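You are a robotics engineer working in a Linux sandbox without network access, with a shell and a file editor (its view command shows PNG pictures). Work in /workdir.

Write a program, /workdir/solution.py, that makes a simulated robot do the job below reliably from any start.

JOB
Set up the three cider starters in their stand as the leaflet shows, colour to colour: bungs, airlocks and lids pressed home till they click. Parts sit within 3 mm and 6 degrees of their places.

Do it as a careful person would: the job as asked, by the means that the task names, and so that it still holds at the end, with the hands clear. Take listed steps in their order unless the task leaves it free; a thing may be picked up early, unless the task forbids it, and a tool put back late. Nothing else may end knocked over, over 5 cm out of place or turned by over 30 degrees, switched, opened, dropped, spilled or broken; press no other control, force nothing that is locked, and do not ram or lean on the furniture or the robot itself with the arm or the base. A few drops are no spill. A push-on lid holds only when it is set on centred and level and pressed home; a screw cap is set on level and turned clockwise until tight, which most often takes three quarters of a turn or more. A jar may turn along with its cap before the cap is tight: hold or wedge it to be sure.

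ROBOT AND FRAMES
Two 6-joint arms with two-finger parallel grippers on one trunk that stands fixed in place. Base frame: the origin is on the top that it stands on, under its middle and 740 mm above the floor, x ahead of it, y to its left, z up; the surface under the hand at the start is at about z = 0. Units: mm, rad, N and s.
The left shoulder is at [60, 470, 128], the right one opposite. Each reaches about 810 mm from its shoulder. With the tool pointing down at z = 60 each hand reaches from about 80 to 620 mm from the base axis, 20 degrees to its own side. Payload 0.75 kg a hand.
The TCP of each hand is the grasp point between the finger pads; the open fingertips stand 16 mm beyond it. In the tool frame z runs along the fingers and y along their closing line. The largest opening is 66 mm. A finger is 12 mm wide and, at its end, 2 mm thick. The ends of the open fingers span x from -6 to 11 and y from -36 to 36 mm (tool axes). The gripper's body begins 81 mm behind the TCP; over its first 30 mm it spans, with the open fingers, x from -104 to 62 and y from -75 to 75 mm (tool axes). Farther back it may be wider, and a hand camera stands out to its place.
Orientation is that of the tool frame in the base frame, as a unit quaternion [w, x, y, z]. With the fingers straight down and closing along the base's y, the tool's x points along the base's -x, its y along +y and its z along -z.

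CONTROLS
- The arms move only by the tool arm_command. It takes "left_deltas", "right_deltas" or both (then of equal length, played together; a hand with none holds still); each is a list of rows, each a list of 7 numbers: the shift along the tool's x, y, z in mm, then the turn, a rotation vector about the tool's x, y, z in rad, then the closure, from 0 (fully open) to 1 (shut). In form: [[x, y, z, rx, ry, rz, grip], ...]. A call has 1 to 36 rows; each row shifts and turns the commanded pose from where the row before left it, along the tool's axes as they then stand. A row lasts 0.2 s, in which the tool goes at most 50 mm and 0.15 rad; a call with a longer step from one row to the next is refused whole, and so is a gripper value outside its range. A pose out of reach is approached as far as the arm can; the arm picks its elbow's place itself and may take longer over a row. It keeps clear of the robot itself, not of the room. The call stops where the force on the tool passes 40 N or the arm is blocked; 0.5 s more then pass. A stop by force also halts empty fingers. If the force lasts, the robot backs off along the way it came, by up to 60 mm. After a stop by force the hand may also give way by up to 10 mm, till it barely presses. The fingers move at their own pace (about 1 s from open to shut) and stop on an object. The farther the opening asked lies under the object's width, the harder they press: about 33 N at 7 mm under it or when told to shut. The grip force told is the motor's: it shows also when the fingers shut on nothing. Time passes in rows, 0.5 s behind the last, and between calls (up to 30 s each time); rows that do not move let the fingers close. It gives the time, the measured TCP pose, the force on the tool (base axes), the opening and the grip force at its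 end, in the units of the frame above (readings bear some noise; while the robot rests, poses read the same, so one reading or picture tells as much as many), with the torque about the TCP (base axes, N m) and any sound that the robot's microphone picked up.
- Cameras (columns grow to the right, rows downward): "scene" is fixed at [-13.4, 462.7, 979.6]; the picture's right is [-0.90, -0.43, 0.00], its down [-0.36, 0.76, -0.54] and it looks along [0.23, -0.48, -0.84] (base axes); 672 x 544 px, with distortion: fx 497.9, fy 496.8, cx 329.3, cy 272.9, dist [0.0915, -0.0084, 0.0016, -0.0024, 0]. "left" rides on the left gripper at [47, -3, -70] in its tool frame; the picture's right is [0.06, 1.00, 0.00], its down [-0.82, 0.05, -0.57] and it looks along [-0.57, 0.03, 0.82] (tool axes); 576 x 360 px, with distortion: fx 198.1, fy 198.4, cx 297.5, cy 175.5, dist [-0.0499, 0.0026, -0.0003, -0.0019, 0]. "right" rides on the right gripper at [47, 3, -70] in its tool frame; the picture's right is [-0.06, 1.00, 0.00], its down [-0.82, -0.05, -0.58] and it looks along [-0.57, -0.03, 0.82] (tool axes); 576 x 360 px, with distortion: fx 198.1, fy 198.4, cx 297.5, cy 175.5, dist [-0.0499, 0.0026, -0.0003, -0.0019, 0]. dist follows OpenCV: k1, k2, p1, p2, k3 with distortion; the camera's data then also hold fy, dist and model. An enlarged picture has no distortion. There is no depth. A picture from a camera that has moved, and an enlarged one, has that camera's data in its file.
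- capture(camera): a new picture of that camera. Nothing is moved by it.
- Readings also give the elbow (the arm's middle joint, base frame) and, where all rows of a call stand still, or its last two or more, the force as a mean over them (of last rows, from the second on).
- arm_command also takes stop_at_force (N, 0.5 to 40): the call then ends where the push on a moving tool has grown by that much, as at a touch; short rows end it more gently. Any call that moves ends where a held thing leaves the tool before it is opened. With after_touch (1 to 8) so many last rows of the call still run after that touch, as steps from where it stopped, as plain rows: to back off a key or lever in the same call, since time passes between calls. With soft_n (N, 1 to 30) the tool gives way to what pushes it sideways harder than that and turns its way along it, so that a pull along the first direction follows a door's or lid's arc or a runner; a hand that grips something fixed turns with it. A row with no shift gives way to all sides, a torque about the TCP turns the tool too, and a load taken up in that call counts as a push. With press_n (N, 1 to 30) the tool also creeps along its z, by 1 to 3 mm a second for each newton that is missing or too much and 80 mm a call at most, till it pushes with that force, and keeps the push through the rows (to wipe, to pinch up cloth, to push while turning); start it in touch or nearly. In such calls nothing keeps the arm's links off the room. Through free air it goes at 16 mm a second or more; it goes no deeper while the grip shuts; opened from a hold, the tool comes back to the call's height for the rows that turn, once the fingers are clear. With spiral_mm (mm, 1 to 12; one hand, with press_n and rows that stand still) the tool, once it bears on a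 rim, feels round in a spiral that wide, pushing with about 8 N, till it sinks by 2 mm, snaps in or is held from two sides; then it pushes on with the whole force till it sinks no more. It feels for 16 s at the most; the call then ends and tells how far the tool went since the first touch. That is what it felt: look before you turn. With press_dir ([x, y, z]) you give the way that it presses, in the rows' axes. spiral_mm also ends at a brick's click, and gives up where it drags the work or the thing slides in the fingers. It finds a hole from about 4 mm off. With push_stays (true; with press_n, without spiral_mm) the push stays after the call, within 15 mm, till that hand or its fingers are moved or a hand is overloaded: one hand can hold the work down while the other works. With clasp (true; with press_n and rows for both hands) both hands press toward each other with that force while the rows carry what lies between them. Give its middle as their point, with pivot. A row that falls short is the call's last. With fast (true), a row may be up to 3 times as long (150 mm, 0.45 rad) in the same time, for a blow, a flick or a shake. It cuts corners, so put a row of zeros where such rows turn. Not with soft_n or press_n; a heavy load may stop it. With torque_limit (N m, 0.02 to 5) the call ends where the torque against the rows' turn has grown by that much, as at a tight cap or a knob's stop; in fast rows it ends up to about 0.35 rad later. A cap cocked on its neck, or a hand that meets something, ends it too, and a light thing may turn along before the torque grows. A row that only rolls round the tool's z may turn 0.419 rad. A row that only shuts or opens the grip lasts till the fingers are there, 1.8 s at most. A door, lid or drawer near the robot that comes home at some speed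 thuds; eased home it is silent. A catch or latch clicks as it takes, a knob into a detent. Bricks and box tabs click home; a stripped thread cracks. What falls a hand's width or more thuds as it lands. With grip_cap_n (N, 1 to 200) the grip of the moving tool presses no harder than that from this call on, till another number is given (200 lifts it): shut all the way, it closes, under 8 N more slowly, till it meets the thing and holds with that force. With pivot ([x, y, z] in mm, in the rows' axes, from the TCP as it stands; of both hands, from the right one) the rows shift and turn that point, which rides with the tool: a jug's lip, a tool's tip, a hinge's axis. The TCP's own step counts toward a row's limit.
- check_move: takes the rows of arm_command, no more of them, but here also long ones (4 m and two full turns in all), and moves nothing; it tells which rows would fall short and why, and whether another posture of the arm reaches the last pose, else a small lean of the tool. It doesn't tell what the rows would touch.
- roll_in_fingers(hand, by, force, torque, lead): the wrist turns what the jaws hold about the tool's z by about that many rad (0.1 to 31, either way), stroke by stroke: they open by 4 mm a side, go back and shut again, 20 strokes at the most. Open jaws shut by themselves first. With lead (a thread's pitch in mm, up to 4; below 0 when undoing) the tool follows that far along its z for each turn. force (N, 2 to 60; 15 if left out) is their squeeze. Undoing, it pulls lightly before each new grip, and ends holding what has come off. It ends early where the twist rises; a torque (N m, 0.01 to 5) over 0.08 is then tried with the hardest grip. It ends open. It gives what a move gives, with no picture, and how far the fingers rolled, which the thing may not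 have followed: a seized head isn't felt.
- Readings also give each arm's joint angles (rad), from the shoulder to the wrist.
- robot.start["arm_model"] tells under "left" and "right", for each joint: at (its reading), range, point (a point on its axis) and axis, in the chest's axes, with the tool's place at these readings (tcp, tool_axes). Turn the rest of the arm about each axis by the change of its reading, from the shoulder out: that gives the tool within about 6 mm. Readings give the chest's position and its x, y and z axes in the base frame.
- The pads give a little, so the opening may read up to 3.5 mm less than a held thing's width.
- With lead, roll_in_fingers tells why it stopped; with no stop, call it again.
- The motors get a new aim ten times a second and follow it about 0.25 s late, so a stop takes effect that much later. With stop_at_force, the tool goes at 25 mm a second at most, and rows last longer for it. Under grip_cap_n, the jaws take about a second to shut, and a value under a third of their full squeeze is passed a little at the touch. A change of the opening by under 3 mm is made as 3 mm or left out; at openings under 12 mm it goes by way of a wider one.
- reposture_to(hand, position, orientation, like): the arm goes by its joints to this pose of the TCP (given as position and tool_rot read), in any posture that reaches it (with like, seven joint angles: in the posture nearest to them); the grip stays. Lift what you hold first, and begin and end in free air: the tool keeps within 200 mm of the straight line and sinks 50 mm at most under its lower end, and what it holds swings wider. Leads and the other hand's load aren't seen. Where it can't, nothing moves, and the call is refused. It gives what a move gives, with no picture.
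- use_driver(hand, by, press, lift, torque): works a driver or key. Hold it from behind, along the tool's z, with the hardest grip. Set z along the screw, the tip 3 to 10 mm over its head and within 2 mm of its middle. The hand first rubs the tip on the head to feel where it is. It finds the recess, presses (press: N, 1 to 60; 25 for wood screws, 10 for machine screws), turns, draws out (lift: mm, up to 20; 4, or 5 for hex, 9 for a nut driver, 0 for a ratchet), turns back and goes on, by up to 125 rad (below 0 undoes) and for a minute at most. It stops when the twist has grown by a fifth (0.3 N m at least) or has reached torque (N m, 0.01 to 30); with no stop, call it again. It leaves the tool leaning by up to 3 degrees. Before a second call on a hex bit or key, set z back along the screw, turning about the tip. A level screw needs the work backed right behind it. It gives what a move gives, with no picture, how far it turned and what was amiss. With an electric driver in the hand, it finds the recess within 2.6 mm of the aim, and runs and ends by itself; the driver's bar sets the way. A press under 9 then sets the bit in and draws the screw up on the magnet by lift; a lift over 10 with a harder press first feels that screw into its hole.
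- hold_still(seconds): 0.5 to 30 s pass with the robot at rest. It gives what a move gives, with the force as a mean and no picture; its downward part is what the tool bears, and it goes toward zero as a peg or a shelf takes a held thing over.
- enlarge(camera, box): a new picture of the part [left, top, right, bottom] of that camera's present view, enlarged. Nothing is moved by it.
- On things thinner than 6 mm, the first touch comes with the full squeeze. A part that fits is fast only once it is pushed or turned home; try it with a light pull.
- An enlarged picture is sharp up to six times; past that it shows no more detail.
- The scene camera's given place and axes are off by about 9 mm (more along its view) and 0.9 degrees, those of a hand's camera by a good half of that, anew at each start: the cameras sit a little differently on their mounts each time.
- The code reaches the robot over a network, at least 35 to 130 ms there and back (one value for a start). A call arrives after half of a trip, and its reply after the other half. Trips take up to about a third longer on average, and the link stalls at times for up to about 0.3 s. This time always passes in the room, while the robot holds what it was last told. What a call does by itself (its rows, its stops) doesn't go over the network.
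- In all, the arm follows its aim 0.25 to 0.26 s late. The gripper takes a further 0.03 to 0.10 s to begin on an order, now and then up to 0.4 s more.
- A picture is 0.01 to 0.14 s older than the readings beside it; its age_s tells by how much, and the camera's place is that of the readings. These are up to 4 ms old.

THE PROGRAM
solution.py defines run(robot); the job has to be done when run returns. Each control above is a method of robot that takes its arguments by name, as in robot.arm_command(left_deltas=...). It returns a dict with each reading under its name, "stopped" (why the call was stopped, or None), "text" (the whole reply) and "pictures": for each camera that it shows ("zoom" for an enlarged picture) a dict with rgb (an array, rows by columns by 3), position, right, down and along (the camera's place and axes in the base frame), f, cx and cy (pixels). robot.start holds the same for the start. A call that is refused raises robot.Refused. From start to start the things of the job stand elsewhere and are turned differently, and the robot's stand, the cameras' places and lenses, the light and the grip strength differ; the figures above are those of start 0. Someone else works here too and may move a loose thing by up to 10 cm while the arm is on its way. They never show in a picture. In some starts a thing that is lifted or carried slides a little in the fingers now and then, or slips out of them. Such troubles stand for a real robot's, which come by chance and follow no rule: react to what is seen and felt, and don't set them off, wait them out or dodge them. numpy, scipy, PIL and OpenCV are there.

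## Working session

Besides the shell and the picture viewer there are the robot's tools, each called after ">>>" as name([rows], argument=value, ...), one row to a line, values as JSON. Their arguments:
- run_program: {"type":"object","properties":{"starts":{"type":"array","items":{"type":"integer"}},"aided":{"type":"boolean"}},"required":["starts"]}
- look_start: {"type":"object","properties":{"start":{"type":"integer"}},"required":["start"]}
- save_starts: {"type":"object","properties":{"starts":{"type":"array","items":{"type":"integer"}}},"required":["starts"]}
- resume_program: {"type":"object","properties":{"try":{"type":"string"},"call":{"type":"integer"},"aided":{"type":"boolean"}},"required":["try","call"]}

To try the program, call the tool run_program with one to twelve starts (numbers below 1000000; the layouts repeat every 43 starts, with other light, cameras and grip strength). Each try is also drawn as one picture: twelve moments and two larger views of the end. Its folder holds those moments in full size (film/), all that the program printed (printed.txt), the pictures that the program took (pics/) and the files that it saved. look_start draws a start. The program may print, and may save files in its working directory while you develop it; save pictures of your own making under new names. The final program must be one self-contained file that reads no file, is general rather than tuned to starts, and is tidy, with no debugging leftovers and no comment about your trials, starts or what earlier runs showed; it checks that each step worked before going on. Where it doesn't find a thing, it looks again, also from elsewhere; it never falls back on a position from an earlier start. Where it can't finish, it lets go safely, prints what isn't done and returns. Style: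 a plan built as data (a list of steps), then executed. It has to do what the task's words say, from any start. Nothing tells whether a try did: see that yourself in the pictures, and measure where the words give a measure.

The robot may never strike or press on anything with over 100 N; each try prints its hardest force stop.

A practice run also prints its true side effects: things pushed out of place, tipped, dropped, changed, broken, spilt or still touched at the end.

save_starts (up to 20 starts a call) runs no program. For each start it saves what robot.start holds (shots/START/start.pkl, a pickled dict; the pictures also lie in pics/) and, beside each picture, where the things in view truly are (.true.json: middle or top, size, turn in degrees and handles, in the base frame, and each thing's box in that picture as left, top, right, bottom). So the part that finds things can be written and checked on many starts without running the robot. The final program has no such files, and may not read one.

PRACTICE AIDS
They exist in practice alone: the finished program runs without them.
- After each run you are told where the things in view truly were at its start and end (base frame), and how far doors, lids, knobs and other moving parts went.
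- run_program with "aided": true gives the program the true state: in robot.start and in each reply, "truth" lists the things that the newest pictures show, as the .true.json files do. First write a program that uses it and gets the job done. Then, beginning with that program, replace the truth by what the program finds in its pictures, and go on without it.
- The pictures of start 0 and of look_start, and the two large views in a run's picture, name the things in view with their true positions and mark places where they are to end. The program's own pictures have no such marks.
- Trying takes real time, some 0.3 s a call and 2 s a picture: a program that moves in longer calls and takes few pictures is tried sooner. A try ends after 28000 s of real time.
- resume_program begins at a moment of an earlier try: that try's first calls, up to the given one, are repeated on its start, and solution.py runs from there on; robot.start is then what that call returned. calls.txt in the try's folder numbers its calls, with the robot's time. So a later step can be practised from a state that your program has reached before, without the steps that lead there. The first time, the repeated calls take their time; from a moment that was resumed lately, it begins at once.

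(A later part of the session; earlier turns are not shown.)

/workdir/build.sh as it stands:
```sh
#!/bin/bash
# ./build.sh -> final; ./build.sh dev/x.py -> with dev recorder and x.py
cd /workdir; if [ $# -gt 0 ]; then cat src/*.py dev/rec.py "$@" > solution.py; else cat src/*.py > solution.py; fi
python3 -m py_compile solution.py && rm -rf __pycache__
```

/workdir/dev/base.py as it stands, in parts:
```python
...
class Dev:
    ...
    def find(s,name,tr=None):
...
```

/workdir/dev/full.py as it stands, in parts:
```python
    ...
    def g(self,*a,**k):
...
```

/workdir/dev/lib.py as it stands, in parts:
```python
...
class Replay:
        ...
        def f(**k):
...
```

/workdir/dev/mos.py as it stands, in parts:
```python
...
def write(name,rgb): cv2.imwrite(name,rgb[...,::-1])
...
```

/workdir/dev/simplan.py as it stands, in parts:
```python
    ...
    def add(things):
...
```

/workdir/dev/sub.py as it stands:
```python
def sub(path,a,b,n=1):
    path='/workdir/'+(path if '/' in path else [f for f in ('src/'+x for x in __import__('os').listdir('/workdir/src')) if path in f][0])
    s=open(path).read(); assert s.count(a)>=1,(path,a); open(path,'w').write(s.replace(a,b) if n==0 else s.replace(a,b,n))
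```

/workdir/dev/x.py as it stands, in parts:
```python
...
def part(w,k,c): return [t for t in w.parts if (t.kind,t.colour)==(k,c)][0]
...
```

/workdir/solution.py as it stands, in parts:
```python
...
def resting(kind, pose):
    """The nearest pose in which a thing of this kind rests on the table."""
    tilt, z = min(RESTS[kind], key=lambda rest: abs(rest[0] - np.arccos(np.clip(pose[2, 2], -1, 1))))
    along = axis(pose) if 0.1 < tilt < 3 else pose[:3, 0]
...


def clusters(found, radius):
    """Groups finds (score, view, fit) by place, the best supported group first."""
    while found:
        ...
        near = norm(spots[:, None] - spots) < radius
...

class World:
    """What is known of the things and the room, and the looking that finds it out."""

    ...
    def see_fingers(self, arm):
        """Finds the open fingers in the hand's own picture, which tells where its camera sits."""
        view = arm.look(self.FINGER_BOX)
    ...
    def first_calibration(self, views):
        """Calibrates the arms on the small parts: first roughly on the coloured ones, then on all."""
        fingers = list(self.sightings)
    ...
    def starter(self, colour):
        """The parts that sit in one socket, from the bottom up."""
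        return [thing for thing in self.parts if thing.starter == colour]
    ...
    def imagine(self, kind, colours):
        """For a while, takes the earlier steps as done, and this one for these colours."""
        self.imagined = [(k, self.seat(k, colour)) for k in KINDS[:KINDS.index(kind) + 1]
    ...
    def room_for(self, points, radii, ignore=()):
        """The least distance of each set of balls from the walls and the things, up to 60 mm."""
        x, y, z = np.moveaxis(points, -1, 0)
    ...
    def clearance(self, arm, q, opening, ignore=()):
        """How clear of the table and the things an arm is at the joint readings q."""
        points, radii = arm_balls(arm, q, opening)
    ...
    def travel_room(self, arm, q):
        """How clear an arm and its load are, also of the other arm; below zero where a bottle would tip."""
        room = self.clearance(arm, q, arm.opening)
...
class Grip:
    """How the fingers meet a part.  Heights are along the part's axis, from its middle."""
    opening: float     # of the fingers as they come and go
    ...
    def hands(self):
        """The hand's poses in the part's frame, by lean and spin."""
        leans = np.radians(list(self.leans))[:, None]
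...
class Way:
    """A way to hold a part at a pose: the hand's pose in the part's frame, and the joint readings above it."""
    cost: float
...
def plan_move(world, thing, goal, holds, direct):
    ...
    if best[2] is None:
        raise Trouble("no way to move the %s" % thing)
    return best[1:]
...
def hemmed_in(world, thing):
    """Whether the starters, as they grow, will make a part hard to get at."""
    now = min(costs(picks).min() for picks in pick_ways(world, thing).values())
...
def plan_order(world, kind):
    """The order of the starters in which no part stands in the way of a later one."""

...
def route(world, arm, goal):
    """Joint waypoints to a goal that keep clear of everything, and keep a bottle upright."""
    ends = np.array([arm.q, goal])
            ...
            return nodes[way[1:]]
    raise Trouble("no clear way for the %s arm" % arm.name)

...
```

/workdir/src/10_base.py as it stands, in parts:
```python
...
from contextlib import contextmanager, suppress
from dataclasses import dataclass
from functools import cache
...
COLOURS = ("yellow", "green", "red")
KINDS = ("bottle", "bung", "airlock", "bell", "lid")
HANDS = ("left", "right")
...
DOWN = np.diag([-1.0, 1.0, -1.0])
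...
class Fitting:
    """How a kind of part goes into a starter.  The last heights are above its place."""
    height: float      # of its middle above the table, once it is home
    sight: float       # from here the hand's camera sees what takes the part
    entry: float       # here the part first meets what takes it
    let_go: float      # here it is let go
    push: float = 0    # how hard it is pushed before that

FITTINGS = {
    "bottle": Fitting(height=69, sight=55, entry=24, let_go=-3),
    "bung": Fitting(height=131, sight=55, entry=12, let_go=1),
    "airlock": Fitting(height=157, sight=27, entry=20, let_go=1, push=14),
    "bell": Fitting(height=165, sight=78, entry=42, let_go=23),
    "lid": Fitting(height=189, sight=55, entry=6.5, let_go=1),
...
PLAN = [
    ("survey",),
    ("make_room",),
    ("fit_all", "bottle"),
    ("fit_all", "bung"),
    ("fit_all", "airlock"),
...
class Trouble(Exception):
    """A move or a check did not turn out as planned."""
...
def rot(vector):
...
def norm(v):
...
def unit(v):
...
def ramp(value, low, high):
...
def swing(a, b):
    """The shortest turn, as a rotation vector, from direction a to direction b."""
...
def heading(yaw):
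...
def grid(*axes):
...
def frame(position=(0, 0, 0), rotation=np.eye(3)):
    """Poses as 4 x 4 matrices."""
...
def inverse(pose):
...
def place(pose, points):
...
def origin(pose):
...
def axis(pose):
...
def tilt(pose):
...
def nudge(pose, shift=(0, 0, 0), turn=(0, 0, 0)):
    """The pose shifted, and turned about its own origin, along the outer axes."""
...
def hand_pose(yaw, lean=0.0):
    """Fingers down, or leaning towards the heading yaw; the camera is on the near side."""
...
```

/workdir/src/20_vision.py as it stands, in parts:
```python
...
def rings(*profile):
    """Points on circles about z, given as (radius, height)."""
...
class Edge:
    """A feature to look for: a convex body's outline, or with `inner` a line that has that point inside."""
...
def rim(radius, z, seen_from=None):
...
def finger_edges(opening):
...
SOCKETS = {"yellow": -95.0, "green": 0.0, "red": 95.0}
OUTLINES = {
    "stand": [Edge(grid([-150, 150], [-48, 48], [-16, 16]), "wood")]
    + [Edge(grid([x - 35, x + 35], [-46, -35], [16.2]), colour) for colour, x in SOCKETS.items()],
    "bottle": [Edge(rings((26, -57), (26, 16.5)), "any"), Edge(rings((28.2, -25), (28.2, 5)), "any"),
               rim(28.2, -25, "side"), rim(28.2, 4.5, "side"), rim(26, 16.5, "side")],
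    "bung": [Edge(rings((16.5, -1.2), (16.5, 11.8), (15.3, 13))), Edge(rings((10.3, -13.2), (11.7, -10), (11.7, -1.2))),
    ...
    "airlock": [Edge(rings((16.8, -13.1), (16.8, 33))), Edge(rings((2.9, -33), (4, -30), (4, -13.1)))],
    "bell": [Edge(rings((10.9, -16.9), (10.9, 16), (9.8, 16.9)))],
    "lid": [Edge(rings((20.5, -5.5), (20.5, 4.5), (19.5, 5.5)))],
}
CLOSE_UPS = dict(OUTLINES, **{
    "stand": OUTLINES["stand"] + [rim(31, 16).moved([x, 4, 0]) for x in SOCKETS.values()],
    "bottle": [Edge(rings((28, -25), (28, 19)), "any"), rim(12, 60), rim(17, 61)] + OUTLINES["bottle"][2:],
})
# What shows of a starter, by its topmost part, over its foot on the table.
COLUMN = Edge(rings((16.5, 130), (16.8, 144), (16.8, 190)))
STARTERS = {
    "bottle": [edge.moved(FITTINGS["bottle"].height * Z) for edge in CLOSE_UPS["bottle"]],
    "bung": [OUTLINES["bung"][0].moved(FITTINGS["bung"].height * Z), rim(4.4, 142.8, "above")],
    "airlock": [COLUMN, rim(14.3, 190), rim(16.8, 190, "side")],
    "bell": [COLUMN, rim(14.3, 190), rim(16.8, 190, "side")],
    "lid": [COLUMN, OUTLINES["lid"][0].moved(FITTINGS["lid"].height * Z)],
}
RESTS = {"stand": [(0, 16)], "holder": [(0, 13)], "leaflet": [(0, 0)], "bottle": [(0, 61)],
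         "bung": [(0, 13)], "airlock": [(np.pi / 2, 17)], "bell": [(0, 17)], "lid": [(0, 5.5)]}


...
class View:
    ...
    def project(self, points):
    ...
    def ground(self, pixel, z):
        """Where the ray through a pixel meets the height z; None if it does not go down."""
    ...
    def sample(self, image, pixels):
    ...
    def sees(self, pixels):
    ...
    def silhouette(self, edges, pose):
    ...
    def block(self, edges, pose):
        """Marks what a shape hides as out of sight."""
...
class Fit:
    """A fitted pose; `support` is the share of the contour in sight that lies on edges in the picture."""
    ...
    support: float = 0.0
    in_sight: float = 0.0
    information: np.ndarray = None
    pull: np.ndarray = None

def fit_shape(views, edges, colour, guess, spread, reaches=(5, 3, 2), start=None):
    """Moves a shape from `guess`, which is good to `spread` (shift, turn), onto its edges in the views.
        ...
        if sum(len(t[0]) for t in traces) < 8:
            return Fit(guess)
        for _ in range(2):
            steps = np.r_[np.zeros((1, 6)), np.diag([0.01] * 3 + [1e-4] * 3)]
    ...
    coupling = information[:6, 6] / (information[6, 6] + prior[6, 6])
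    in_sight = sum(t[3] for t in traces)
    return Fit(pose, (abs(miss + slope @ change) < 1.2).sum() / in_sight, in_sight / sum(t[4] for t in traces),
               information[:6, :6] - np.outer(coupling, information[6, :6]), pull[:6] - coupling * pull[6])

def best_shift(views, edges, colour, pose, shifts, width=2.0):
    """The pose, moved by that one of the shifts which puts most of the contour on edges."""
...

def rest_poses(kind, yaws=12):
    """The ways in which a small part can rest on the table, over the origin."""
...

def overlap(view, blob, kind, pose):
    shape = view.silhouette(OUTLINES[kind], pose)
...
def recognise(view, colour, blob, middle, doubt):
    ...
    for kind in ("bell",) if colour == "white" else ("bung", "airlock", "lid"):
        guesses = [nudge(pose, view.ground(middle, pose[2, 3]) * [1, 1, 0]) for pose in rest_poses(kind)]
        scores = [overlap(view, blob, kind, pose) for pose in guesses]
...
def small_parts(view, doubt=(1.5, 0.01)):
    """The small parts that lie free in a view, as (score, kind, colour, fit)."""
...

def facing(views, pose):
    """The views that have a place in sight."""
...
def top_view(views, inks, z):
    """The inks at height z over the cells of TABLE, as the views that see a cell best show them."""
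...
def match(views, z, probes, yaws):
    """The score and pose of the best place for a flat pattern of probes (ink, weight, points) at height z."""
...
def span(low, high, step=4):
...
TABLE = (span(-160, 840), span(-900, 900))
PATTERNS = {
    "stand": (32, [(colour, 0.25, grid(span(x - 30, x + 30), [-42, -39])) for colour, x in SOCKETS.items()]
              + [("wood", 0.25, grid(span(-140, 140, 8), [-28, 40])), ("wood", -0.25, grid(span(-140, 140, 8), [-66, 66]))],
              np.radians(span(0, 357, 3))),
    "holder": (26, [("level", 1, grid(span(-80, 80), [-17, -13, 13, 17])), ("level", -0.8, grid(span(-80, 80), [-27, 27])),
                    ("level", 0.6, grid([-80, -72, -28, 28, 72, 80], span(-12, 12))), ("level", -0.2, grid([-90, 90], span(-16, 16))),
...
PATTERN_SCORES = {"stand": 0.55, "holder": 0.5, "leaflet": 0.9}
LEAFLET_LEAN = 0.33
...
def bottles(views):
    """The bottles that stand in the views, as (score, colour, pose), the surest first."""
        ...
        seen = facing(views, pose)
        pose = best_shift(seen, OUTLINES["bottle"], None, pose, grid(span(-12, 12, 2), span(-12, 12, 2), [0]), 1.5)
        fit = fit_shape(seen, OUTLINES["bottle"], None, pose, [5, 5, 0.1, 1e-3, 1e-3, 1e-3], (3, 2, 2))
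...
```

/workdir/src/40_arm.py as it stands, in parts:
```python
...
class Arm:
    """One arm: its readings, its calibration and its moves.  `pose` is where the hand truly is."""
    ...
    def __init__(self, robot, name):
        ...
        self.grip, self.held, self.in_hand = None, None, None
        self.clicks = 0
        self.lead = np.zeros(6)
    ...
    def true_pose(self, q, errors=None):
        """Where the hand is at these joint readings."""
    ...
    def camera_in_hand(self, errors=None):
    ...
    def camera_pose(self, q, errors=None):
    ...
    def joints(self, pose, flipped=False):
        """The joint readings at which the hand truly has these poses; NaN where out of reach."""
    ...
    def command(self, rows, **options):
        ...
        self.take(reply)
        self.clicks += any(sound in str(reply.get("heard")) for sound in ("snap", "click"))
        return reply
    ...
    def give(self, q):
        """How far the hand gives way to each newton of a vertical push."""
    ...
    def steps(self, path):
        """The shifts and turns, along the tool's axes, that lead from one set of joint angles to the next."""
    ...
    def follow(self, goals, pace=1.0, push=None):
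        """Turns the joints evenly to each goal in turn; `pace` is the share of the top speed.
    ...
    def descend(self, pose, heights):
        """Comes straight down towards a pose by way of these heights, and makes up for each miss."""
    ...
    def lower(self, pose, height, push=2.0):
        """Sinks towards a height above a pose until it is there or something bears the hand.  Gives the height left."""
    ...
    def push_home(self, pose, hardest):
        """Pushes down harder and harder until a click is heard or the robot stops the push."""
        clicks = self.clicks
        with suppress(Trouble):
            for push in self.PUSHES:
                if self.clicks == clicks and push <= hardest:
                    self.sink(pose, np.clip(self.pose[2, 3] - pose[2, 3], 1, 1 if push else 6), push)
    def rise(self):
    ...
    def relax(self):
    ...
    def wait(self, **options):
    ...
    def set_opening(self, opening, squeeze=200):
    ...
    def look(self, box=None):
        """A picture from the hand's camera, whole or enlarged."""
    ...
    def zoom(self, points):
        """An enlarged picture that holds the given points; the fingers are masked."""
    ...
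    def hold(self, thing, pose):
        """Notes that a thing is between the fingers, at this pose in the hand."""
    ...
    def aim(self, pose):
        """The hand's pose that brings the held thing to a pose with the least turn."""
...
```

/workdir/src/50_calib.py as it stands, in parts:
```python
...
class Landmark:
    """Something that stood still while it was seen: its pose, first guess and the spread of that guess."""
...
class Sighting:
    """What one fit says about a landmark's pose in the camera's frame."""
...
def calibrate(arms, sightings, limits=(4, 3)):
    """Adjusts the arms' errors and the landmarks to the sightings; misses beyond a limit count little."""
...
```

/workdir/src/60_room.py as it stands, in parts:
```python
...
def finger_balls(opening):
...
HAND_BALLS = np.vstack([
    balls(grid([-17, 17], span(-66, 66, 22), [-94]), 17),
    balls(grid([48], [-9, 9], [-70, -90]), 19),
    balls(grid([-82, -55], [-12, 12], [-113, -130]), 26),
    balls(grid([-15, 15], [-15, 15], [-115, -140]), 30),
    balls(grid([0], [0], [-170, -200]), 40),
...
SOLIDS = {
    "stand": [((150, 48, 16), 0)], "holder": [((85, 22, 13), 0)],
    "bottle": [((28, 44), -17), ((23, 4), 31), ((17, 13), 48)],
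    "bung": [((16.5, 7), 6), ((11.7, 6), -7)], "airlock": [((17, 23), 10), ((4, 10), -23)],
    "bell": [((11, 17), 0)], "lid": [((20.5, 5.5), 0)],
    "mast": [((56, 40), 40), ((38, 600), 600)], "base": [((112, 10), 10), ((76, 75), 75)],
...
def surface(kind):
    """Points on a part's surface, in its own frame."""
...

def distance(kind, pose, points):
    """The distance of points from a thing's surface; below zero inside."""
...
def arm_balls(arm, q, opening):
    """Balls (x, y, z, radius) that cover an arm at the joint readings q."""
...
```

View /tmp/m.png

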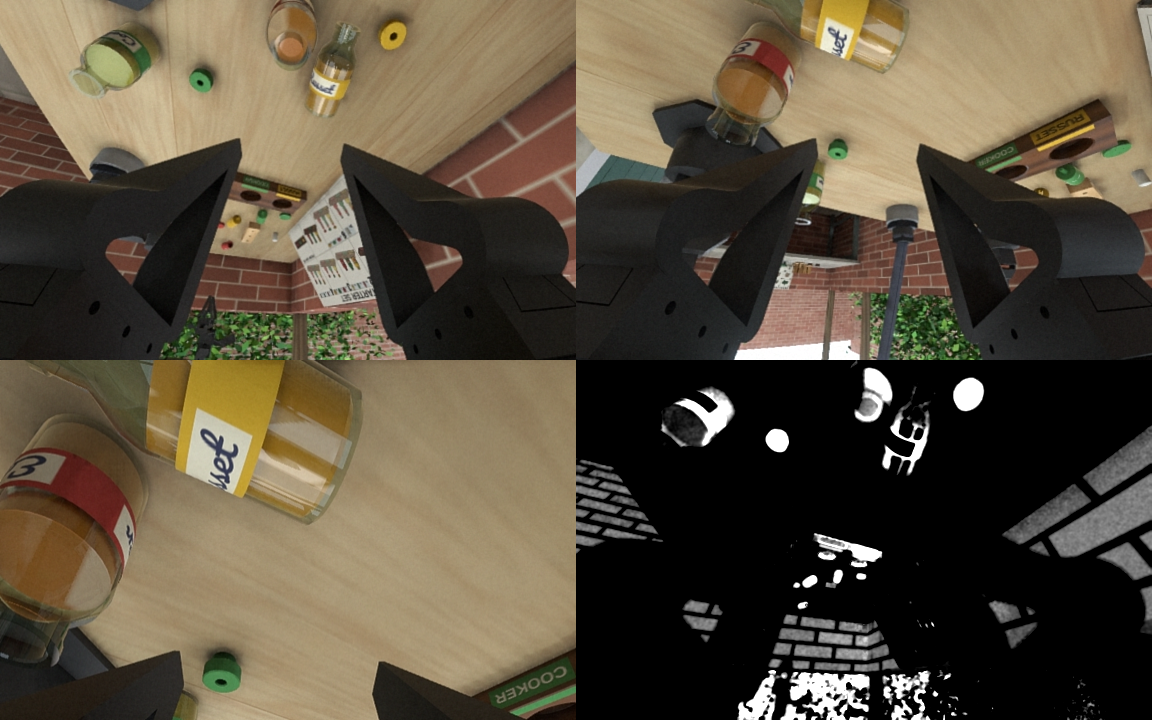

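```bash
cd /workdir && python3 - <<'E'
exec(open('/workdir/dev/sub.py').read())
sub('base','''    """How a kind of part goes into a starter.  The last heights are above its place."""
    height: float      # of its middle above the table, once it is home
    sight: float       # from here the hand's camera sees what takes the part
    entry: float       # here the part first meets what takes it
    let_go: float      # here it is let go
''','''    """How a kind of part goes into a starter."""
    height: float      # of its middle above the table, once it is home
    entry: float       # this far above its place it first meets what takes it
    let_go: float      # this far above its place it is let go
''')
import re
s=open('src/10_base.py').read(); s=re.sub(r'sight=\d+, ','',s); s=s.replace('from dataclasses import dataclass','from dataclasses import dataclass, replace'); open('src/10_base.py','w').write(s)

sub('vision','''    "bell": [Edge(rings((10.9, -16.9), (10.9, 16), (9.8, 16.9)))],
    "lid": [Edge(rings((20.5, -5.5), (20.5, 4.5), (19.5, 5.5)))],''','''    "bell": [Edge(rings((10.9, -16.9), (10.9, 16), (9.8, 16.9))), rim(9.5, -16.9, "below")],
    "lid": [Edge(rings((20.5, -5.5), (20.5, 4.5), (19.5, 5.5))), rim(17.5, -5.5, "below")],''')
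sub('vision','''# What shows of a starter,''','''LYING_BOTTLE = [Edge(rings((28, -61), (28, 19)), "any"), Edge(rings((15.5, 43), (17, 53), (17, 61)), "any")] + OUTLINES["bottle"][2:]
# What shows of a starter,''')
sub('vision','''RESTS = {"stand": [(0, 16)], "holder": [(0, 13)], "leaflet": [(0, 0)], "bottle": [(0, 61)],
         "bung": [(0, 13)], "airlock": [(np.pi / 2, 17)], "bell": [(0, 17)], "lid": [(0, 5.5)]}
''','''# How things can rest on the table, as (degrees of tilt, height of the middle); the usual way comes first.
RESTS = {
    "stand": [(0, 16)], "holder": [(0, 13)], "leaflet": [(0, 0)],
    "bottle": [(0, 61), (90, 28)],
    "bung": [(0, 13), (90, 16.5), (63, 15.2), (180, 13)],
    "airlock": [(90, 17), (180, 33)],
    "bell": [(0, 17), (90, 11), (180, 17)],
    "lid": [(0, 5.5), (90, 20.5), (180, 5.5)],
}


def close_up(kind, pose):
    return LYING_BOTTLE if kind == "bottle" and tilt(pose) > 0.8 else CLOSE_UPS[kind]
''')
sub('vision','''    in_sight: float = 0.0
    information''','''    in_sight: float = 0.0
    merit: float = 0.0         # contour points on edges, less those that are not
    information''')
sub('vision','''    in_sight = sum(t[3] for t in traces)
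    return Fit(pose, (abs(miss + slope @ change) < 1.2).sum() / in_sight, in_sight / sum(t[4] for t in traces),
''','''    in_sight, matched = sum(t[3] for t in traces), (abs(miss + slope @ change) < 1.2).sum()
    return Fit(pose, matched / in_sight, in_sight / sum(t[4] for t in traces), 2 * matched - in_sight,
''')
sub('vision','''            return Fit(guess)
''','''            return Fit(guess, in_sight=sum(t[3] for t in traces) / max(sum(t[4] for t in traces), 1))
''')
s=open('src/20_vision.py').read()
a=s.index('def rest_poses('); b=s.index('def overlap(')
s=s[:a]+'''def shifts_within(reach, step):
    return grid(span(-reach, reach, step), span(-reach, reach, step), [0])


def rest_poses(rests, yaws=12):
    """The poses over the origin in which a part rests in these ways."""
    return [frame(z * Z, rot(yaw * Z) @ rot(np.radians(degrees) * Y)) for degrees, z in rests
            for yaw in np.arange(yaws if 0 < degrees < 180 else 1) * 2 * np.pi / yaws]


def patches(view, ink):
    """The patches of an ink that could lie on the table nearby, as (mask, middle, place, area in mm2)."""
    mask = cv2.morphologyEx(np.uint8(ink > 110), cv2.MORPH_CLOSE, np.ones((3, 3)))
    count, labels, stats, middles = cv2.connectedComponentsWithStats(mask)
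    for k in range(1, count):
        spot = view.ground(middles[k], 15)
        if spot is not None and stats[k, 4] >= 50 and norm(local := view.local(spot)) < 620:
            yield np.uint8(labels == k), middles[k], spot, stats[k, 4] * local[2] ** 3 / norm(local) / view.focal.prod()


def blobs(view, colour):
    """The patches of one colour that could be a small part that lies free: (mask, middle)."""
    for mask, middle, _, area in patches(view, view.ink[colour]):
        if 220 < area < 2900:
            outline = cv2.findContours(mask, cv2.RETR_EXTERNAL, cv2.CHAIN_APPROX_SIMPLE)[0]
            blob = cv2.drawContours(np.zeros_like(mask), outline, -1, 1, -1)
            around = cv2.dilate(blob, np.ones((13, 13))) > cv2.dilate(blob, np.ones((7, 7)))
            if np.mean(np.maximum(view.ink["table"], view.ink["wood"])[around]) > 130:
                yield blob > 0, middle


'''+s[b:]
s=s.replace('for pose in rest_poses(kind)]','for pose in rest_poses(RESTS[kind][:1])]')
s=s.replace('''def facing(views, pose):''','''def likely_rests(view, kind, colour, pixel):
    """The likeliest poses of a part that rests in any way near a pixel."""
    fits, large = [], kind == "bottle"
    for pose in rest_poses(RESTS[kind], 24 if large else 12):
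        edges, guess = close_up(kind, pose), nudge(pose, view.ground(pixel, pose[2, 3]) * [1, 1, 0])
        guess = best_shift([view], edges, colour, guess, shifts_within(32 if large else 8, 2))
        fits.append(fit_shape([view], edges, colour, guess, [5, 5, 0.5, 0.01, 0.01, 0.2], (4, 3, 2)))
    return [fit.pose for fit in sorted(fits, key=lambda fit: -fit.merit)[:5]]


def banded(view, pose, colour):
    """Whether a bottle at this pose shows a band of this colour."""
    band = place(pose, rings((28, -19), (28, -10), (28, -1)))
    middles = place(pose, rings((0, -19), (0, -10), (0, -1)))
    pixels = view.project(band[(unit(band - middles) * unit(origin(view.pose) - band)).sum(1) > 0.2])
    own, white = (view.sample(view.ink[ink], pixels).sum() / max(len(pixels), 1) for ink in (colour, "white"))
    return own > 0.15 and own + white > 0.5


def facing(views, pose):''')
s=s.replace('grid(span(-12, 12, 2), span(-12, 12, 2), [0])','shifts_within(12, 2)')
open('src/20_vision.py','w').write(s)

sub('room','''    "stand": [((150, 48, 16), 0)], "holder"''','''    "stand": [((150, 48, 16), 0)], "lost stand": [((250, 150, 16), 0)], "holder"''')
sub('room','''def distance(kind''','''def bodies(kind):
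    """The outlines of a thing's solids."""
    return [Edge(z * Z + (grid(*np.outer(size, [-1, 1])) if len(size) == 3 else rings((size[0], -size[1]), size))) for size, z in SOLIDS[kind]]


def distance(kind''')
E
cat > src/70_world.py <<'E'


# ------------------------------------------------------------------- world

@dataclass(eq=False)
class Thing:
    kind: str
    colour: str = None
    pose: np.ndarray = None   # where it was last seen
    lost: bool = True
    fell: bool = False        # so it may rest in any way
    starter: str = None       # the colour of the starter in which it sits
    doubted: bool = False     # the last look did not find it there
    presses: int = 0
    clicked: bool = False
    home: bool = False

    def __str__(self):
        return self.kind if self.colour in (None, "white") else "%s %s" % (self.colour, self.kind)

    def found(self, pose):
        self.pose, self.lost = pose, False

    def askew(self):
        return abs(np.degrees(tilt(self.pose)) - RESTS[self.kind][0][0]) > 30


def resting(kind, pose):
    """The nearest pose in which a thing of this kind rests on the table."""
    degrees, z = min(RESTS[kind], key=lambda rest: abs(rest[0] - np.degrees(tilt(pose))))
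    along = axis(pose) if 0 < degrees < 180 else pose[:3, 0]
    return frame([pose[0, 3], pose[1, 3], z], rot(np.arctan2(along[1], along[0]) * Z) @ rot(np.radians(degrees) * Y))


def apart(a, b):
    """How far two poses are apart, seen from above."""
    return norm((origin(a) - origin(b))[:2])


def clusters(found, radius):
    """Groups finds (score, view, fit) by place, the best supported group first."""
    while found:
        spots = np.array([origin(fit.pose)[:2] for _, _, fit in found])
        near = norm(spots[:, None] - spots) < radius
        weights = np.array([score for score, _, _ in found]) ** 6
        members = near[np.argmax(near @ weights)]
        yield sorted((f for f, member in zip(found, members) if member), key=lambda f: -f[0])
        found = [f for f, member in zip(found, members) if not member]


class World:
    """What is known of the things and the room, and the looking that finds it out."""

    # Hand poses, for the left arm and mirrored for the right one: bearing and distance from the
    # shoulder, height, and the hand's yaw, lean and sideways tip.
    PARK = (0.2, 250, 250, 0, 0, 0)
    SURVEY = [(0.4, 280, 230, -0.6, -0.4, -0.2), (0.3, 250, 290, -1.5, 0.4, -0.2), (0.5, 420, 280, -1.3, 0.4, 0),
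              (1.6, 290, 230, -2.1, -0.2, -0.2), (1.1, 440, 280, -1.2, -0.6, -0.2), (0.8, 480, 260, 2.1, -0.5, 0.2),
              (0.8, 410, 280, 1.7, -0.5, -0.1), (0.15, 250, 270, 1.1, 0.3, 0), (0.3, 260, 260, 0.7, -0.3, 0)]
    SCATTER = (0.3, 50, 15, 0.6, 0.15, 0.1)
    WALL_HEIGHT = 290
    FINGER_BOX = (168, 90, 428, 252)
    ON_TABLE = np.r_[100, 100, 0.1, 1e-3, 1e-3, 0.5]

    def __init__(self, robot):
        self.arms = [Arm(robot, name) for name in HANDS]
        self.fixtures = self.stand, self.holder, self.leaflet = [Thing("stand"), Thing("holder"), Thing("leaflet")]
        self.parts = [Thing(kind, "white" if kind == "bell" else colour) for kind in KINDS for colour in COLOURS]
        self.walls = np.array([660.0, 600.0, -560.0])
        self.sightings = []
        self.feet = {}
        self.imagined = []
        self.mishaps = []
        self.random = np.random.default_rng(0)

    def other(self, arm):
        return self.arms[self.arms.index(arm) - 1]

    @staticmethod
    def station(arm, bearing, reach, height, yaw, lean, tip):
        s = -arm.side
        pose = frame(arm.chain.shoulder * [1, 1, 0] + reach * heading(s * bearing) + height * Z,
                     hand_pose(s * (bearing + yaw), lean) @ rot(s * tip * X))
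        return arm.joints(pose)

    # The first look round

    def first_survey(self):
        views = []
        for arm in self.arms:
            self.visit(arm, self.PARK)
        for arm in self.arms:
            fingers = 0
            for spot in self.SURVEY:
                self.visit(arm, spot)
                views.append(arm.look())
                if fingers < 2:
                    fingers += self.see_fingers(arm)
            self.visit(arm, self.PARK)
        self.first_calibration(views)
        self.find_walls(views)
        for thing in self.fixtures:
            self.find_fixture(views, thing)
        self.find_bottles(views)
        self.find_small_parts(views)

    def visit(self, arm, spot):
        with suppress(Trouble):
            arm.follow([self.station(arm, *spot)])
        arm.wait()

    def see_fingers(self, arm):
        """Finds the open fingers in the hand's own picture, which tells where its camera sits."""
        view = arm.look(self.FINGER_BOX)
        view.pose = arm.camera_in_hand()
        edges = finger_edges(arm.opening)
        guess = best_shift([view], edges, None, frame(), grid(span(-18, 18, 1.5), span(-18, 18, 1.5), span(-16, 16, 8)), 4)
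        fit = fit_shape([view], edges, None, guess, [5, 5, 8, 0.02, 0.02, 0.03], (12, 8, 5, 3, 2))
        if fit.support > 0.85:
            self.sightings.append(Sighting(view, Landmark(frame(), np.r_[[0.1] * 3, [1e-3] * 3], False), fit, True))
        return fit.support > 0.85

    def first_calibration(self, views):
        """Calibrates the arms on the small parts: first roughly on the coloured ones, then on all."""
        fingers = list(self.sightings)
        for doubt, radius, limits in (((8, 0.05), 90, (60, 40, 25, 15, 10, 7, 5, 4, 3)), ((2, 0.015), 15, (6, 4, 3, 3))):
            self.sightings = list(fingers)
            found = [(kind, colour, (score, view, fit)) for view in views for score, kind, colour, fit in small_parts(view, doubt)
                     if score > 0.7 and (kind != "bell" or radius < 50)]
            for key in dict.fromkeys(f[:2] for f in found):
                for group in list(clusters([f[2] for f in found if f[:2] == key], radius))[:3 if key[0] == "bell" else 1]:
                    landmark = Landmark(resting(key[0], group[0][2].pose), self.ON_TABLE)
                    self.sightings += [Sighting(view, landmark, fit) for _, view, fit in group]
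            calibrate(self.arms, self.sightings, limits)
            for view in views:
                view.pose = view.arm.camera_pose(view.q)

    def find_walls(self, views):
        table = cv2.blur(top_view(views, ["table"], 0)["table"], (5, 5))
        xs, ys = TABLE
        ahead = np.percentile(table[:, abs(ys) < 560], 75, axis=1) < 0.6
        beside = np.percentile(table[(xs > 200) & (xs < 620)], 60, axis=0) < 0.6
        self.walls = np.array([min(xs[ahead & (xs > 600)], default=xs[-1]), min(ys[beside & (ys > 540)], default=ys[-1]),
                               max(ys[beside & (ys < -540)], default=ys[0])])

    def find_fixture(self, views, thing):
        """Looks for the stand, the holder or the leaflet anywhere in the views."""
        score, pose = match(views, *PATTERNS[thing.kind])
        if score > PATTERN_SCORES[thing.kind]:
            thing.found(resting(thing.kind, pose))
            if thing is self.stand:
                fit = fit_shape(facing(views, thing.pose), OUTLINES["stand"], None, thing.pose, [5, 5, 0.1, 1e-3, 1e-3, 0.05])
                self.move_stand(fit.pose)

    def missing(self, kind, colour):
        return next((thing for thing in self.parts if thing.lost and (thing.kind, thing.colour) == (kind, colour)), None)

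    def find_bottles(self, views):
        for _, colour, pose in bottles(views):
            thing = self.missing("bottle", colour)
            if thing and not self.taken("bottle", pose):
                thing.found(pose)

    def find_small_parts(self, views):
        seen = [(kind, colour, (score, view, fit)) for view in views for score, kind, colour, fit in small_parts(view) if score > 0.55]
        groups = [(sum(f[0] ** 6 for f in group), key, group) for key in dict.fromkeys(f[:2] for f in seen)
                  for group in clusters([f[2] for f in seen if f[:2] == key], 15)]
        for weight, (kind, colour), group in sorted(groups, key=lambda g: -g[0]):
            thing, pose = self.missing(kind, colour), resting(kind, group[0][2].pose)
            if thing and weight > 0.08 and not self.taken(kind, pose):
                thing.found(resting(kind, fit_shape([f[1] for f in group], OUTLINES[kind], colour, pose, self.ON_TABLE, (3, 2)).pose))

    # Keeping track of things

    def standing(self):
        """The things that have a place and are not in a hand."""
        return [t for t in self.fixtures + self.parts if t.pose is not None and all(t is not arm.held for arm in self.arms)]

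    def taken(self, kind, pose):
        """Whether something is known to be where a thing seems to be."""
        others = [t for t in self.standing() if not t.lost and t is not self.leaflet]
        return any(distance(t.kind, t.pose, origin(pose)) < (20 if kind == "bottle" else 5) for t in others)

    def notice_moves(self, view):
        """Follows the loose small parts that a view shows at new places, and gives them."""
        seen, moved = [find[1:] for find in small_parts(view) if find[0] > 0.75], []
        for kind, colour, fit in seen:
            gone = [t for t in self.standing() if (t.kind, t.colour) == (kind, colour) and not t.starter and not t.fell
                    and apart(t.pose, fit.pose) < 130 and all(apart(t.pose, other.pose) > 12 for _, _, other in seen)]
            if gone and not self.taken(kind, fit.pose):
                moved.append(min(gone, key=lambda t: apart(t.pose, fit.pose)))
                moved[-1].found(resting(kind, fit.pose))
        return moved

    def lookouts(self, thing):
        """Places from which to look for a lost thing, as (arm, joint readings); those that face its last place come first."""
        found = []
        for arm in self.arms:
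            for spot in np.tile(self.SURVEY, (4, 1)) + self.random.normal(size=(4 * len(self.SURVEY), 6)) * self.SCATTER:
                q = self.station(arm, *spot)
                if arm.chain.room(q) > 0.1 and self.clearance(arm, q, 66) > 25:
                    cost = self.random.random() * (1 + 150 * len(self.mishaps))
                    if thing.pose is not None:
                        local = origin(inverse(arm.camera_pose(q)) @ thing.pose)
                        cost += norm(local) + 500 * norm(unit(local) - unit(np.array([0, -0.35, 1])))
                    found.append((cost, arm, q))
        return [f[1:] for f in sorted(found, key=lambda f: f[0])[:12]]

    def suspects(self, view, thing):
        """The pixels at which a view shows a lost part's colour and nothing known, the nearest to its last place first."""
        ink = view.ink[thing.colour].copy()
        for kind, pose in self.obstacles([t for t in self.standing() if t.lost]):
            ink[cv2.dilate(np.uint8(view.silhouette(bodies(kind), pose)), np.ones((5, 5))) > 0] = 0
        found = [(0 if thing.pose is None else apart(thing.pose, frame(spot)), middle) for _, middle, spot, area in patches(view, ink)
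                 if 120 < area < 9000 and TABLE[0][0] < spot[0] < self.walls[0] and self.walls[2] < spot[1] < self.walls[1]]
        return [middle for _, middle in sorted(found, key=lambda f: f[0])[:3]]

    def drop(self, arm):
        """Notes that a part has left the hand: into a starter that was waiting for it, or to somewhere unknown."""
        thing, pose, arm.held = arm.held, arm.pose @ arm.in_hand, None
        for colour in COLOURS:
            waiting = thing.colour in (colour, "white") and len(self.starter(colour)) == KINDS.index(thing.kind)
            if waiting and apart(pose, self.seat(thing.kind, colour)) < 12:
                thing.starter, thing.pose, thing.doubted = colour, self.seat(thing.kind, colour), True
        if not thing.starter:
            thing.pose, thing.lost, thing.fell = resting(thing.kind, pose), True, True

    # The starters

    def move_stand(self, pose):
        self.stand.found(pose)
        for colour, x in SOCKETS.items():
            self.move_starter(colour, place(pose, np.array([[x, 4, -16]]))[0])

    def move_starter(self, colour, foot):
        self.feet[colour] = foot
        for thing in self.starter(colour):
            thing.pose = self.seat(thing.kind, colour)

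    def starter(self, colour):
        """The parts that sit in one socket, from the bottom up."""
        return [thing for thing in self.parts if thing.starter == colour]

    def seat(self, kind, colour):
        return frame(self.feet[colour] + FITTINGS[kind].height * Z)

    def goal(self, kind, colour):
        return nudge(self.seat(kind, colour), FITTINGS[kind].let_go * Z)

    @contextmanager
    def imagine(self, kind, colours):
        """For a while, takes the earlier steps as done, and this one for these colours."""
        self.imagined = [(k, self.seat(k, colour)) for k in KINDS[:KINDS.index(kind) + 1]
                         for colour in (colours if k == kind else COLOURS)]
        yield
        self.imagined = []

    # Clearance

    def obstacles(self, ignore=()):
        found = self.imagined + [("mast", frame())] + [("base", frame(arm.chain.shoulder * [1, 1, 0])) for arm in self.arms]
        for thing in self.standing():
            if thing is self.leaflet:
                found += [("leaflet", thing.pose @ frame(rotation=rot(LEAFLET_LEAN * Y))), ("prop", thing.pose @ frame(85 * X))]
            elif thing not in ignore:
                found.append(("lost stand" if thing is self.stand and thing.lost else thing.kind, thing.pose))
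        return found

    def room_for(self, points, radii, ignore=()):
        """The least distance of each set of balls from the walls and the things, up to 60 mm."""
        x, y, z = np.moveaxis(points, -1, 0)
        low_walls = np.maximum(np.minimum(self.walls[0] - x, y - self.walls[2]), z - self.WALL_HEIGHT)
        room = np.minimum(np.minimum(low_walls, self.walls[1] - y) + 10, 60.0 + radii)
        for kind, pose in self.obstacles(ignore):
            size = max(norm(np.array(size)) + abs(height) for size, height in SOLIDS[kind])
            near = (abs(x - pose[0, 3]) < size + 70) & (abs(y - pose[1, 3]) < size + 70) & (z < pose[2, 3] + size + 70)
            room[near] = np.minimum(room[near], distance(kind, pose, points[near]))
        return (room - radii).min(-1)

    def clearance(self, arm, q, opening, ignore=()):
        """How clear of the table and the things an arm is at the joint readings q."""
        points, radii = arm_balls(arm, q, opening)
        height = (points[..., 2] - radii).min(-1)
        return np.minimum.reduce([self.room_for(points, radii, ignore), 3.5 * height, height + 5])

    def travel_room(self, arm, q):
        """How clear an arm and its load are, also of the other arm; below zero where a bottle would tip."""
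        room = self.clearance(arm, q, arm.opening)
        other = self.other(arm)
        (points, radii), (far, sizes) = ((p[..., -len(HAND_BALLS) - 7::2, :], r[-len(HAND_BALLS) - 7::2])
                                         for p, r in (arm_balls(arm, q, 0), arm_balls(other, other.q, 0)))
        room = np.minimum(room, (norm(points[..., None, :] - far) - radii[:, None] - sizes).min((-1, -2)) - 60)
        if arm.held:
            pose = arm.true_pose(q) @ arm.in_hand
            points = place(pose, surface(arm.held.kind))
            room = np.minimum.reduce([room, self.room_for(points, 0), points[..., 2].min(-1)])
            if arm.held.kind == "bottle":
                room[tilt(pose) > max(0.25, 1.2 * tilt(arm.pose @ arm.in_hand))] = -100
        return room

    def misgivings(self, arm, q):
        """A cost for joint readings near those of a try that went wrong."""
        return sum(2 * ramp(-abs(q - at).max(-1), -0.6, -0.2) for who, at in self.mishaps if who is arm)
E
cat > src/80_plan.py <<'E'


# ---------------------------------------------------------------- planning

@dataclass
class Grip:
    """How the fingers meet a part."""
    hands: np.ndarray      # the hand's poses in the part's frame, one for each of SPINS
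    lean: float            # degrees between the fingers and the part's axis
    cost: float            # of working at a starter with this lean
    width: float           # of the part between the fingers
    opening: float         # of the fingers as they come and go
    squeeze: float         # with none, the fingertips rest on the part's top


def grips(leans, width, opening, squeeze, height, depth, lowest=-np.inf):
    """A grip for each lean.  The fingers meet the part at `height` along its axis, `depth` beyond the TCP;
    their tips stay above the height `lowest`."""
    found = []
    for lean, cost in leans.items():
        turn = hand_pose(SPINS, np.radians(lean))
        touch = (2.5 + (0 if squeeze else 5) * np.sign(lean)) * X + depth * Z
        poses = frame(height * Z - turn @ touch, turn)
        tips = place(poses, np.array([[-2.3, 0, 16], [7.7, 0, 16]]))[..., 2].min()
        found.append(Grip(nudge(poses, max(lowest - tips, 0) * Z), lean, cost, width, opening, squeeze))
    return found


SPINS = np.radians(span(0, 345, 15))
UPRIGHT = {12: 0, 0: 0.2, 25: 0.6, -12: 0.8, -25: 2, 38: np.inf}
STEEP = {12: 0, 0: 0.2, 25: 0.3, -12: 0.8, 38: 1, -25: 1.5, 50: 3, 60: 5}
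SIDEWAYS = {55: 0, 65: 0.3, 78: 0.8, 90: 1.5, 30: 0, 12: 0} | dict.fromkeys((105, 120, -60, -75, -90, -105, -120), 20)
TURNING = dict.fromkeys((45, -45, 90, -90, 135, -135), np.inf)
GRIPS = {
    "bottle": grips(UPRIGHT, 34, 52, 200, height=57, depth=3, lowest=41),
    "bung": grips(STEEP, 33, 49, 10, height=7, depth=9, lowest=1),
    "airlock": grips(SIDEWAYS, 33.6, 50, 200, height=2, depth=5, lowest=-12),
    "bell": grips(STEEP, 22, 38, 10, height=13, depth=11, lowest=7),
    "lid": grips(STEEP, 41, 57, 10, height=1, depth=11, lowest=-3.3),
}
# For a part that has fallen over and has to be turned on the table first.
TURNS = {
    "bottle": grips(TURNING | {55: np.inf}, 56, 66, 200, height=0, depth=4),
    "bung": grips(TURNING, 33, 49, 10, height=6, depth=9),
    "airlock": grips(TURNING, 33.6, 50, 200, height=10, depth=5),
    "bell": grips(TURNING, 22, 38, 10, height=0, depth=9),
    "lid": grips(TURNING, 41, 57, 10, height=0, depth=11),
}
PRESSES = {
    "bung": grips(STEEP, 0, 18, 0, height=13, depth=16, lowest=13),
    "airlock": grips(STEEP, 33.6, 50, 200, height=22, depth=5, lowest=-12),
    "lid": grips(STEEP, 0, 20, 0, height=5.5, depth=16, lowest=5.5),
}
HOVER = 55
RELAY_COST = 2.5


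@dataclass
class Way:
    """A way to hold a part at a pose: the hand's pose in the part's frame, and the joint readings above it."""
    cost: float
    arm: Arm
    grip: Grip
    pose: np.ndarray
    hand: np.ndarray
    above: np.ndarray


def arm_ways(world, arm, thing, pose, options):
    """For each of these grips, the best way to hold a thing at a pose; its cost is infinite if there is none."""
    opening = max(grip.opening for grip in options)
    poses = pose @ np.array([grip.hands for grip in options])
    lowest = place(poses, finger_balls(opening)[:, :3])[..., 2].min(-1)
    poses = np.repeat(nudge(poses, np.clip(2 - lowest, 0, 5)[..., None] * Z)[:, :, None], 2, 2)
    slant = abs(poses[..., 2, 1])
    q, above = both = np.stack([arm.joints(nudge(poses, z * Z), np.array([False, True])) for z in (0, HOVER)])
    room, wrist = arm.chain.room(both).min(0), np.nan_to_num(abs(both[..., 4]).min(0))
    good = (room > 0.07) & (wrist > 0.25) & (np.nan_to_num(abs(q - above)).max(-1) < 0.7) & (slant < 0.45) & (origin(poses)[..., 2] > 150 * poses[..., 2, 2])
    cost = np.full(room.shape, np.inf)
    if good.any():
        clear = world.clearance(arm, np.linspace(q[good], above[good], 3), opening, [thing]).min(0)
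        cost[good] = (np.where(clear > 2.5, (np.maximum(8 - clear, 0) / 3) ** 2 - clear / 100, np.inf)
                      + (np.maximum(0.35 - room[good], 0) / 0.2) ** 2 + (np.maximum(0.7 - wrist[good], 0) / 0.4) ** 2
                      + (np.maximum(0.95 - above[good][:, 2], 0) / 0.3) ** 2
                      + abs(q[good]) @ [0, 0, 0, 0.3, 0, 0.1] + 0.3 * (q[good][:, 4] < 0)
                      + 6 * slant[good] + 0.5 * arm.give(q[good]) + world.misgivings(arm, above[good]))
    best = [(k, *np.unravel_index(np.argmin(row), row.shape)) for k, row in enumerate(cost)]
    return [Way(cost[at], arm, options[at[0]], pose, inverse(pose) @ poses[at], above[at]) for at in best]


def ways(world, thing, pose, options, arms=None):
    return [way for arm in arms or world.arms for way in arm_ways(world, arm, thing, pose, options)]


def starter_ways(world, thing, pose, options, arms=None):
    return [replace(way, cost=way.cost + way.grip.cost) for way in ways(world, thing, pose, options, arms)]


def costs(options):
    return np.array([way.cost for way in options])


def cheapest(options, trouble):
    way = min(options, key=lambda way: way.cost, default=None)
    if way is None or way.cost == np.inf:
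        raise Trouble(trouble)
    return way


def grips_for(thing):
    return GRIPS[thing.kind] + (TURNS[thing.kind] if thing.askew() else [])


def free_poses(world, thing):
    """Poses on the free table that suit one arm or both: in a part's usual rest, and half way there if it is askew."""
    spots = grid(span(-20, 600, 20), span(-600, 600, 20), [10])
    size = 65 if thing.kind == "bottle" and thing.askew() else 35
    room = world.room_for(spots[:, None] + np.multiply.outer([0, 100], Z), np.array([size, 50]), [thing])
    left, right = (((norm((spots - arm.chain.shoulder)[:, :2]) - 370) / 100) ** 2 for arm in world.arms)
    cramped = np.where(room < 12, np.inf, -np.minimum(room, 30) / 15)
    for reach in [left + right] * 6 + [2 * left, 2 * right] * 4:
        k = np.argmin(reach + cramped)
        if cramped[k] < np.inf:
            yield from (nudge(pose, spots[k] * [1, 1, 0]) for pose in rest_poses(RESTS[thing.kind][:1 + thing.askew()], 6))
        cramped[norm(spots - spots[k]) < 70] = np.inf


def relays(world, thing, last):
    """Where a part could be put down on its way.  `last` is the cost of each arm and grip at the way's end.

    Gives the poses, the cost of each arm and grip at each pose, and the cost of going on from each."""
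    with world.imagine(thing.kind, COLOURS):
        poses = list(free_poses(world, thing))
        table = np.array([costs(ways(world, thing, pose, grips_for(thing))) for pose in poses]).reshape(len(poses), len(last))
    ends = last
    for _ in range(3):
        onward = RELAY_COST + (table + ends).min(1)
        ends = np.minimum(last, (table + onward[:, None]).min(0, initial=np.inf))
    return poses, table, onward


def plan_pick(world, thing, goal, direct):
    """The best way to pick a part up, so as to take it to its goal directly or by way of the table."""
    picks = ways(world, thing, thing.pose, grips_for(thing))
    last = costs(starter_ways(world, thing, goal, grips_for(thing)))
    rest = last if direct else last + np.inf
    if (costs(picks) + rest).min() > costs(picks).min() + last.min() + RELAY_COST + 1:
        _, table, onward = relays(world, thing, last)
        rest = np.minimum(rest, (table + onward[:, None]).min(0, initial=np.inf))
    return cheapest([replace(way, cost=way.cost + cost) for way, cost in zip(picks, rest)], "no way to move the %s" % thing)


def plan_put(world, arm, goal, direct):
    """The best way to put the held part down: at its goal, or on the table on its way there.  With no goal, anywhere."""
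    thing = arm.held
    held = [replace(arm.grip, hands=frame(rotation=rot(SPINS[:, None] * Z)) @ inverse(arm.in_hand))]
    options = starter_ways(world, thing, goal, held, [arm]) if direct else []
    last = np.zeros(2 * len(grips_for(thing))) if goal is None else costs(starter_ways(world, thing, goal, grips_for(thing)))
    if costs(options).min(initial=np.inf) > last.min() + RELAY_COST + 1:
        poses, _, onward = relays(world, thing, last)
        with world.imagine(thing.kind, COLOURS):
            for k in np.argsort(onward):
                if onward[k] < costs(options).min(initial=np.inf):
                    options += [replace(way, cost=way.cost + onward[k]) for way in arm_ways(world, arm, thing, poses[k], held)]
    return cheapest(options, "no way to put the %s down" % thing)


def plan_press(world, thing):
    """The best way to press a part in its starter, or just to look at it there."""
    options = PRESSES.get(thing.kind, GRIPS[thing.kind])
    return cheapest(starter_ways(world, thing, thing.pose if thing.kind in PRESSES else world.goal(thing.kind, thing.starter), options),
                    "no way to get at the %s" % thing)


def plan_order(world, kind):
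    """The order of the starters in which no part stands in the way of a later one."""

    @cache
    def cost(colour, before):
        with world.imagine(kind, before):
            return costs(starter_ways(world, None, world.goal(kind, colour), GRIPS[kind])).min(initial=100)

    return min(permutations(COLOURS), key=lambda order: sum(cost(c, frozenset(order[:k])) for k, c in enumerate(order)))


def hemmed_in(world, thing):
    """Whether the starters, as they grow, will make a part hard to get at."""
    now = costs(ways(world, thing, thing.pose, grips_for(thing))).min()
    with world.imagine(thing.kind, COLOURS):
        return costs(ways(world, thing, thing.pose, grips_for(thing))).min() > now + RELAY_COST


def route(world, arm, goal):
    """Joint waypoints to a goal that keep clear of everything, and keep a bottle upright."""
    ends = np.array([arm.q, goal])
    lifted = [arm.joints(nudge(arm.true_pose(q), z * Z), q[4] < 0) for q in ends for z in (30, 70, 120, 180)]
    mixed = np.linspace(*ends, 100) + world.random.normal(size=(100, 6)) * [0.25, 0.3, 0.3, 0.1, 0.3, 0.3]
    spots = np.linspace(*origin(arm.true_pose(ends)), 240) + world.random.uniform([-120, -120, 0], [80, 120, 150], (240, 3))
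    level = arm.joints(frame(spots, rot(world.random.uniform(-np.pi, np.pi, (240, 1)) * Z) @ arm.pose[:3, :3]), arm.q[4] < 0)
    nodes = np.vstack([ends, lifted, world.station(arm, *world.PARK), mixed, level])
    nodes = nodes[(arm.chain.room(nodes) > 0.05) | (np.arange(len(nodes)) < 2)]
    room = world.travel_room(arm, nodes)
    nodes, room = (v[(room > 15) | (np.arange(len(room)) < 2)] for v in (nodes, room))
    lengths = norm((nodes[:, None] - nodes) * [2, 2, 2, 0.7, 1, 0.4]) + 0.3
    checked = set()
    for _ in range(600 if room[1] > 0 else 0):
        _, previous = dijkstra(lengths, indices=0, return_predecessors=True)
        if previous[1] < 0:
            break
        way = [1]
        while way[0]:
            way.insert(0, previous[way[0]])
        for a, b in zip(way, way[1:]):
            if (a, b) not in checked:
                path = np.linspace(nodes[a], nodes[b], int(lengths[a, b] * 14) + 3)
                run = np.r_[0, np.cumsum(norm(np.diff(origin(arm.chain.pose(path)), axis=0)))]
                needed = np.minimum(np.minimum(room[a] + 0.1 * run, room[b] + 0.1 * (run[-1] - run)), 22) - 2
                if (world.travel_room(arm, path) < needed).any():
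                    lengths[a, b] = lengths[b, a] = np.inf
                    break
                checked.add((a, b))
        else:
            return nodes[way[1:]]
    raise Trouble("no clear way for the %s arm" % arm.name)
E
cat > src/90_job.py <<'E'


# --------------------------------------------------------------------- job

class Job:
    """The skills that carry out the steps."""

    # How well a pose is known before a look (shift, turn).
    ON_TABLE = np.r_[4, 4, 0.5, 0.005, 0.005, 0.1]
    IN_SOCKET = np.r_[3, 3, 0.6, 0.002, 0.002, 0.002]
    IN_HAND = np.r_[1, 0.7, 1, 0.015, 0.03, 0.015]
    SLID = np.r_[4, 1, 4, 0.03, 0.15, 0.03]
    # Where a part that does not go in is tried next, from its place.
    PECKS = [0 * X] + [1.5 * heading(k * 0.8 * np.pi) for k in range(3)]
    TRIES = 6
    PRESS_TRIES = 3

    def __init__(self, robot):
        self.world = World(robot)
        self.heading_for = None, None

    # Moving about

    def travel(self, arm, goal):
        self.heading_for = arm, goal
        self.park(self.world.other(arm))
        arm.follow(route(self.world, arm, goal), 0.6 if arm.held else 1.0)
        arm.wait()

    def park(self, arm):
        goal = self.world.station(arm, *World.PARK)
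        if abs(arm.q - goal).max() > 0.1:
            arm.follow(route(self.world, arm, goal))

    def let_go(self, arm, opening):
        arm.relax()
        arm.set_opening(opening)
        arm.held = None
        arm.rise()

    # Looking

    def see_table(self, arm):
        """Checks that the small parts around the hand are where they were."""
        moved = self.world.notice_moves(self.hide_tall(arm, arm.look()))
        if moved:
            raise Trouble("the %s has been moved" % moved[0])

    def hide_tall(self, arm, view):
        """Masks the starters and the held part in a view."""
        for thing in self.world.parts:
            if thing.starter or thing is arm.held:
                view.block(bodies(thing.kind), thing.pose if thing.starter else arm.pose @ arm.in_hand)
        return view

    def fit_part(self, view, thing, guess, reach):
        edges = close_up(thing.kind, guess)
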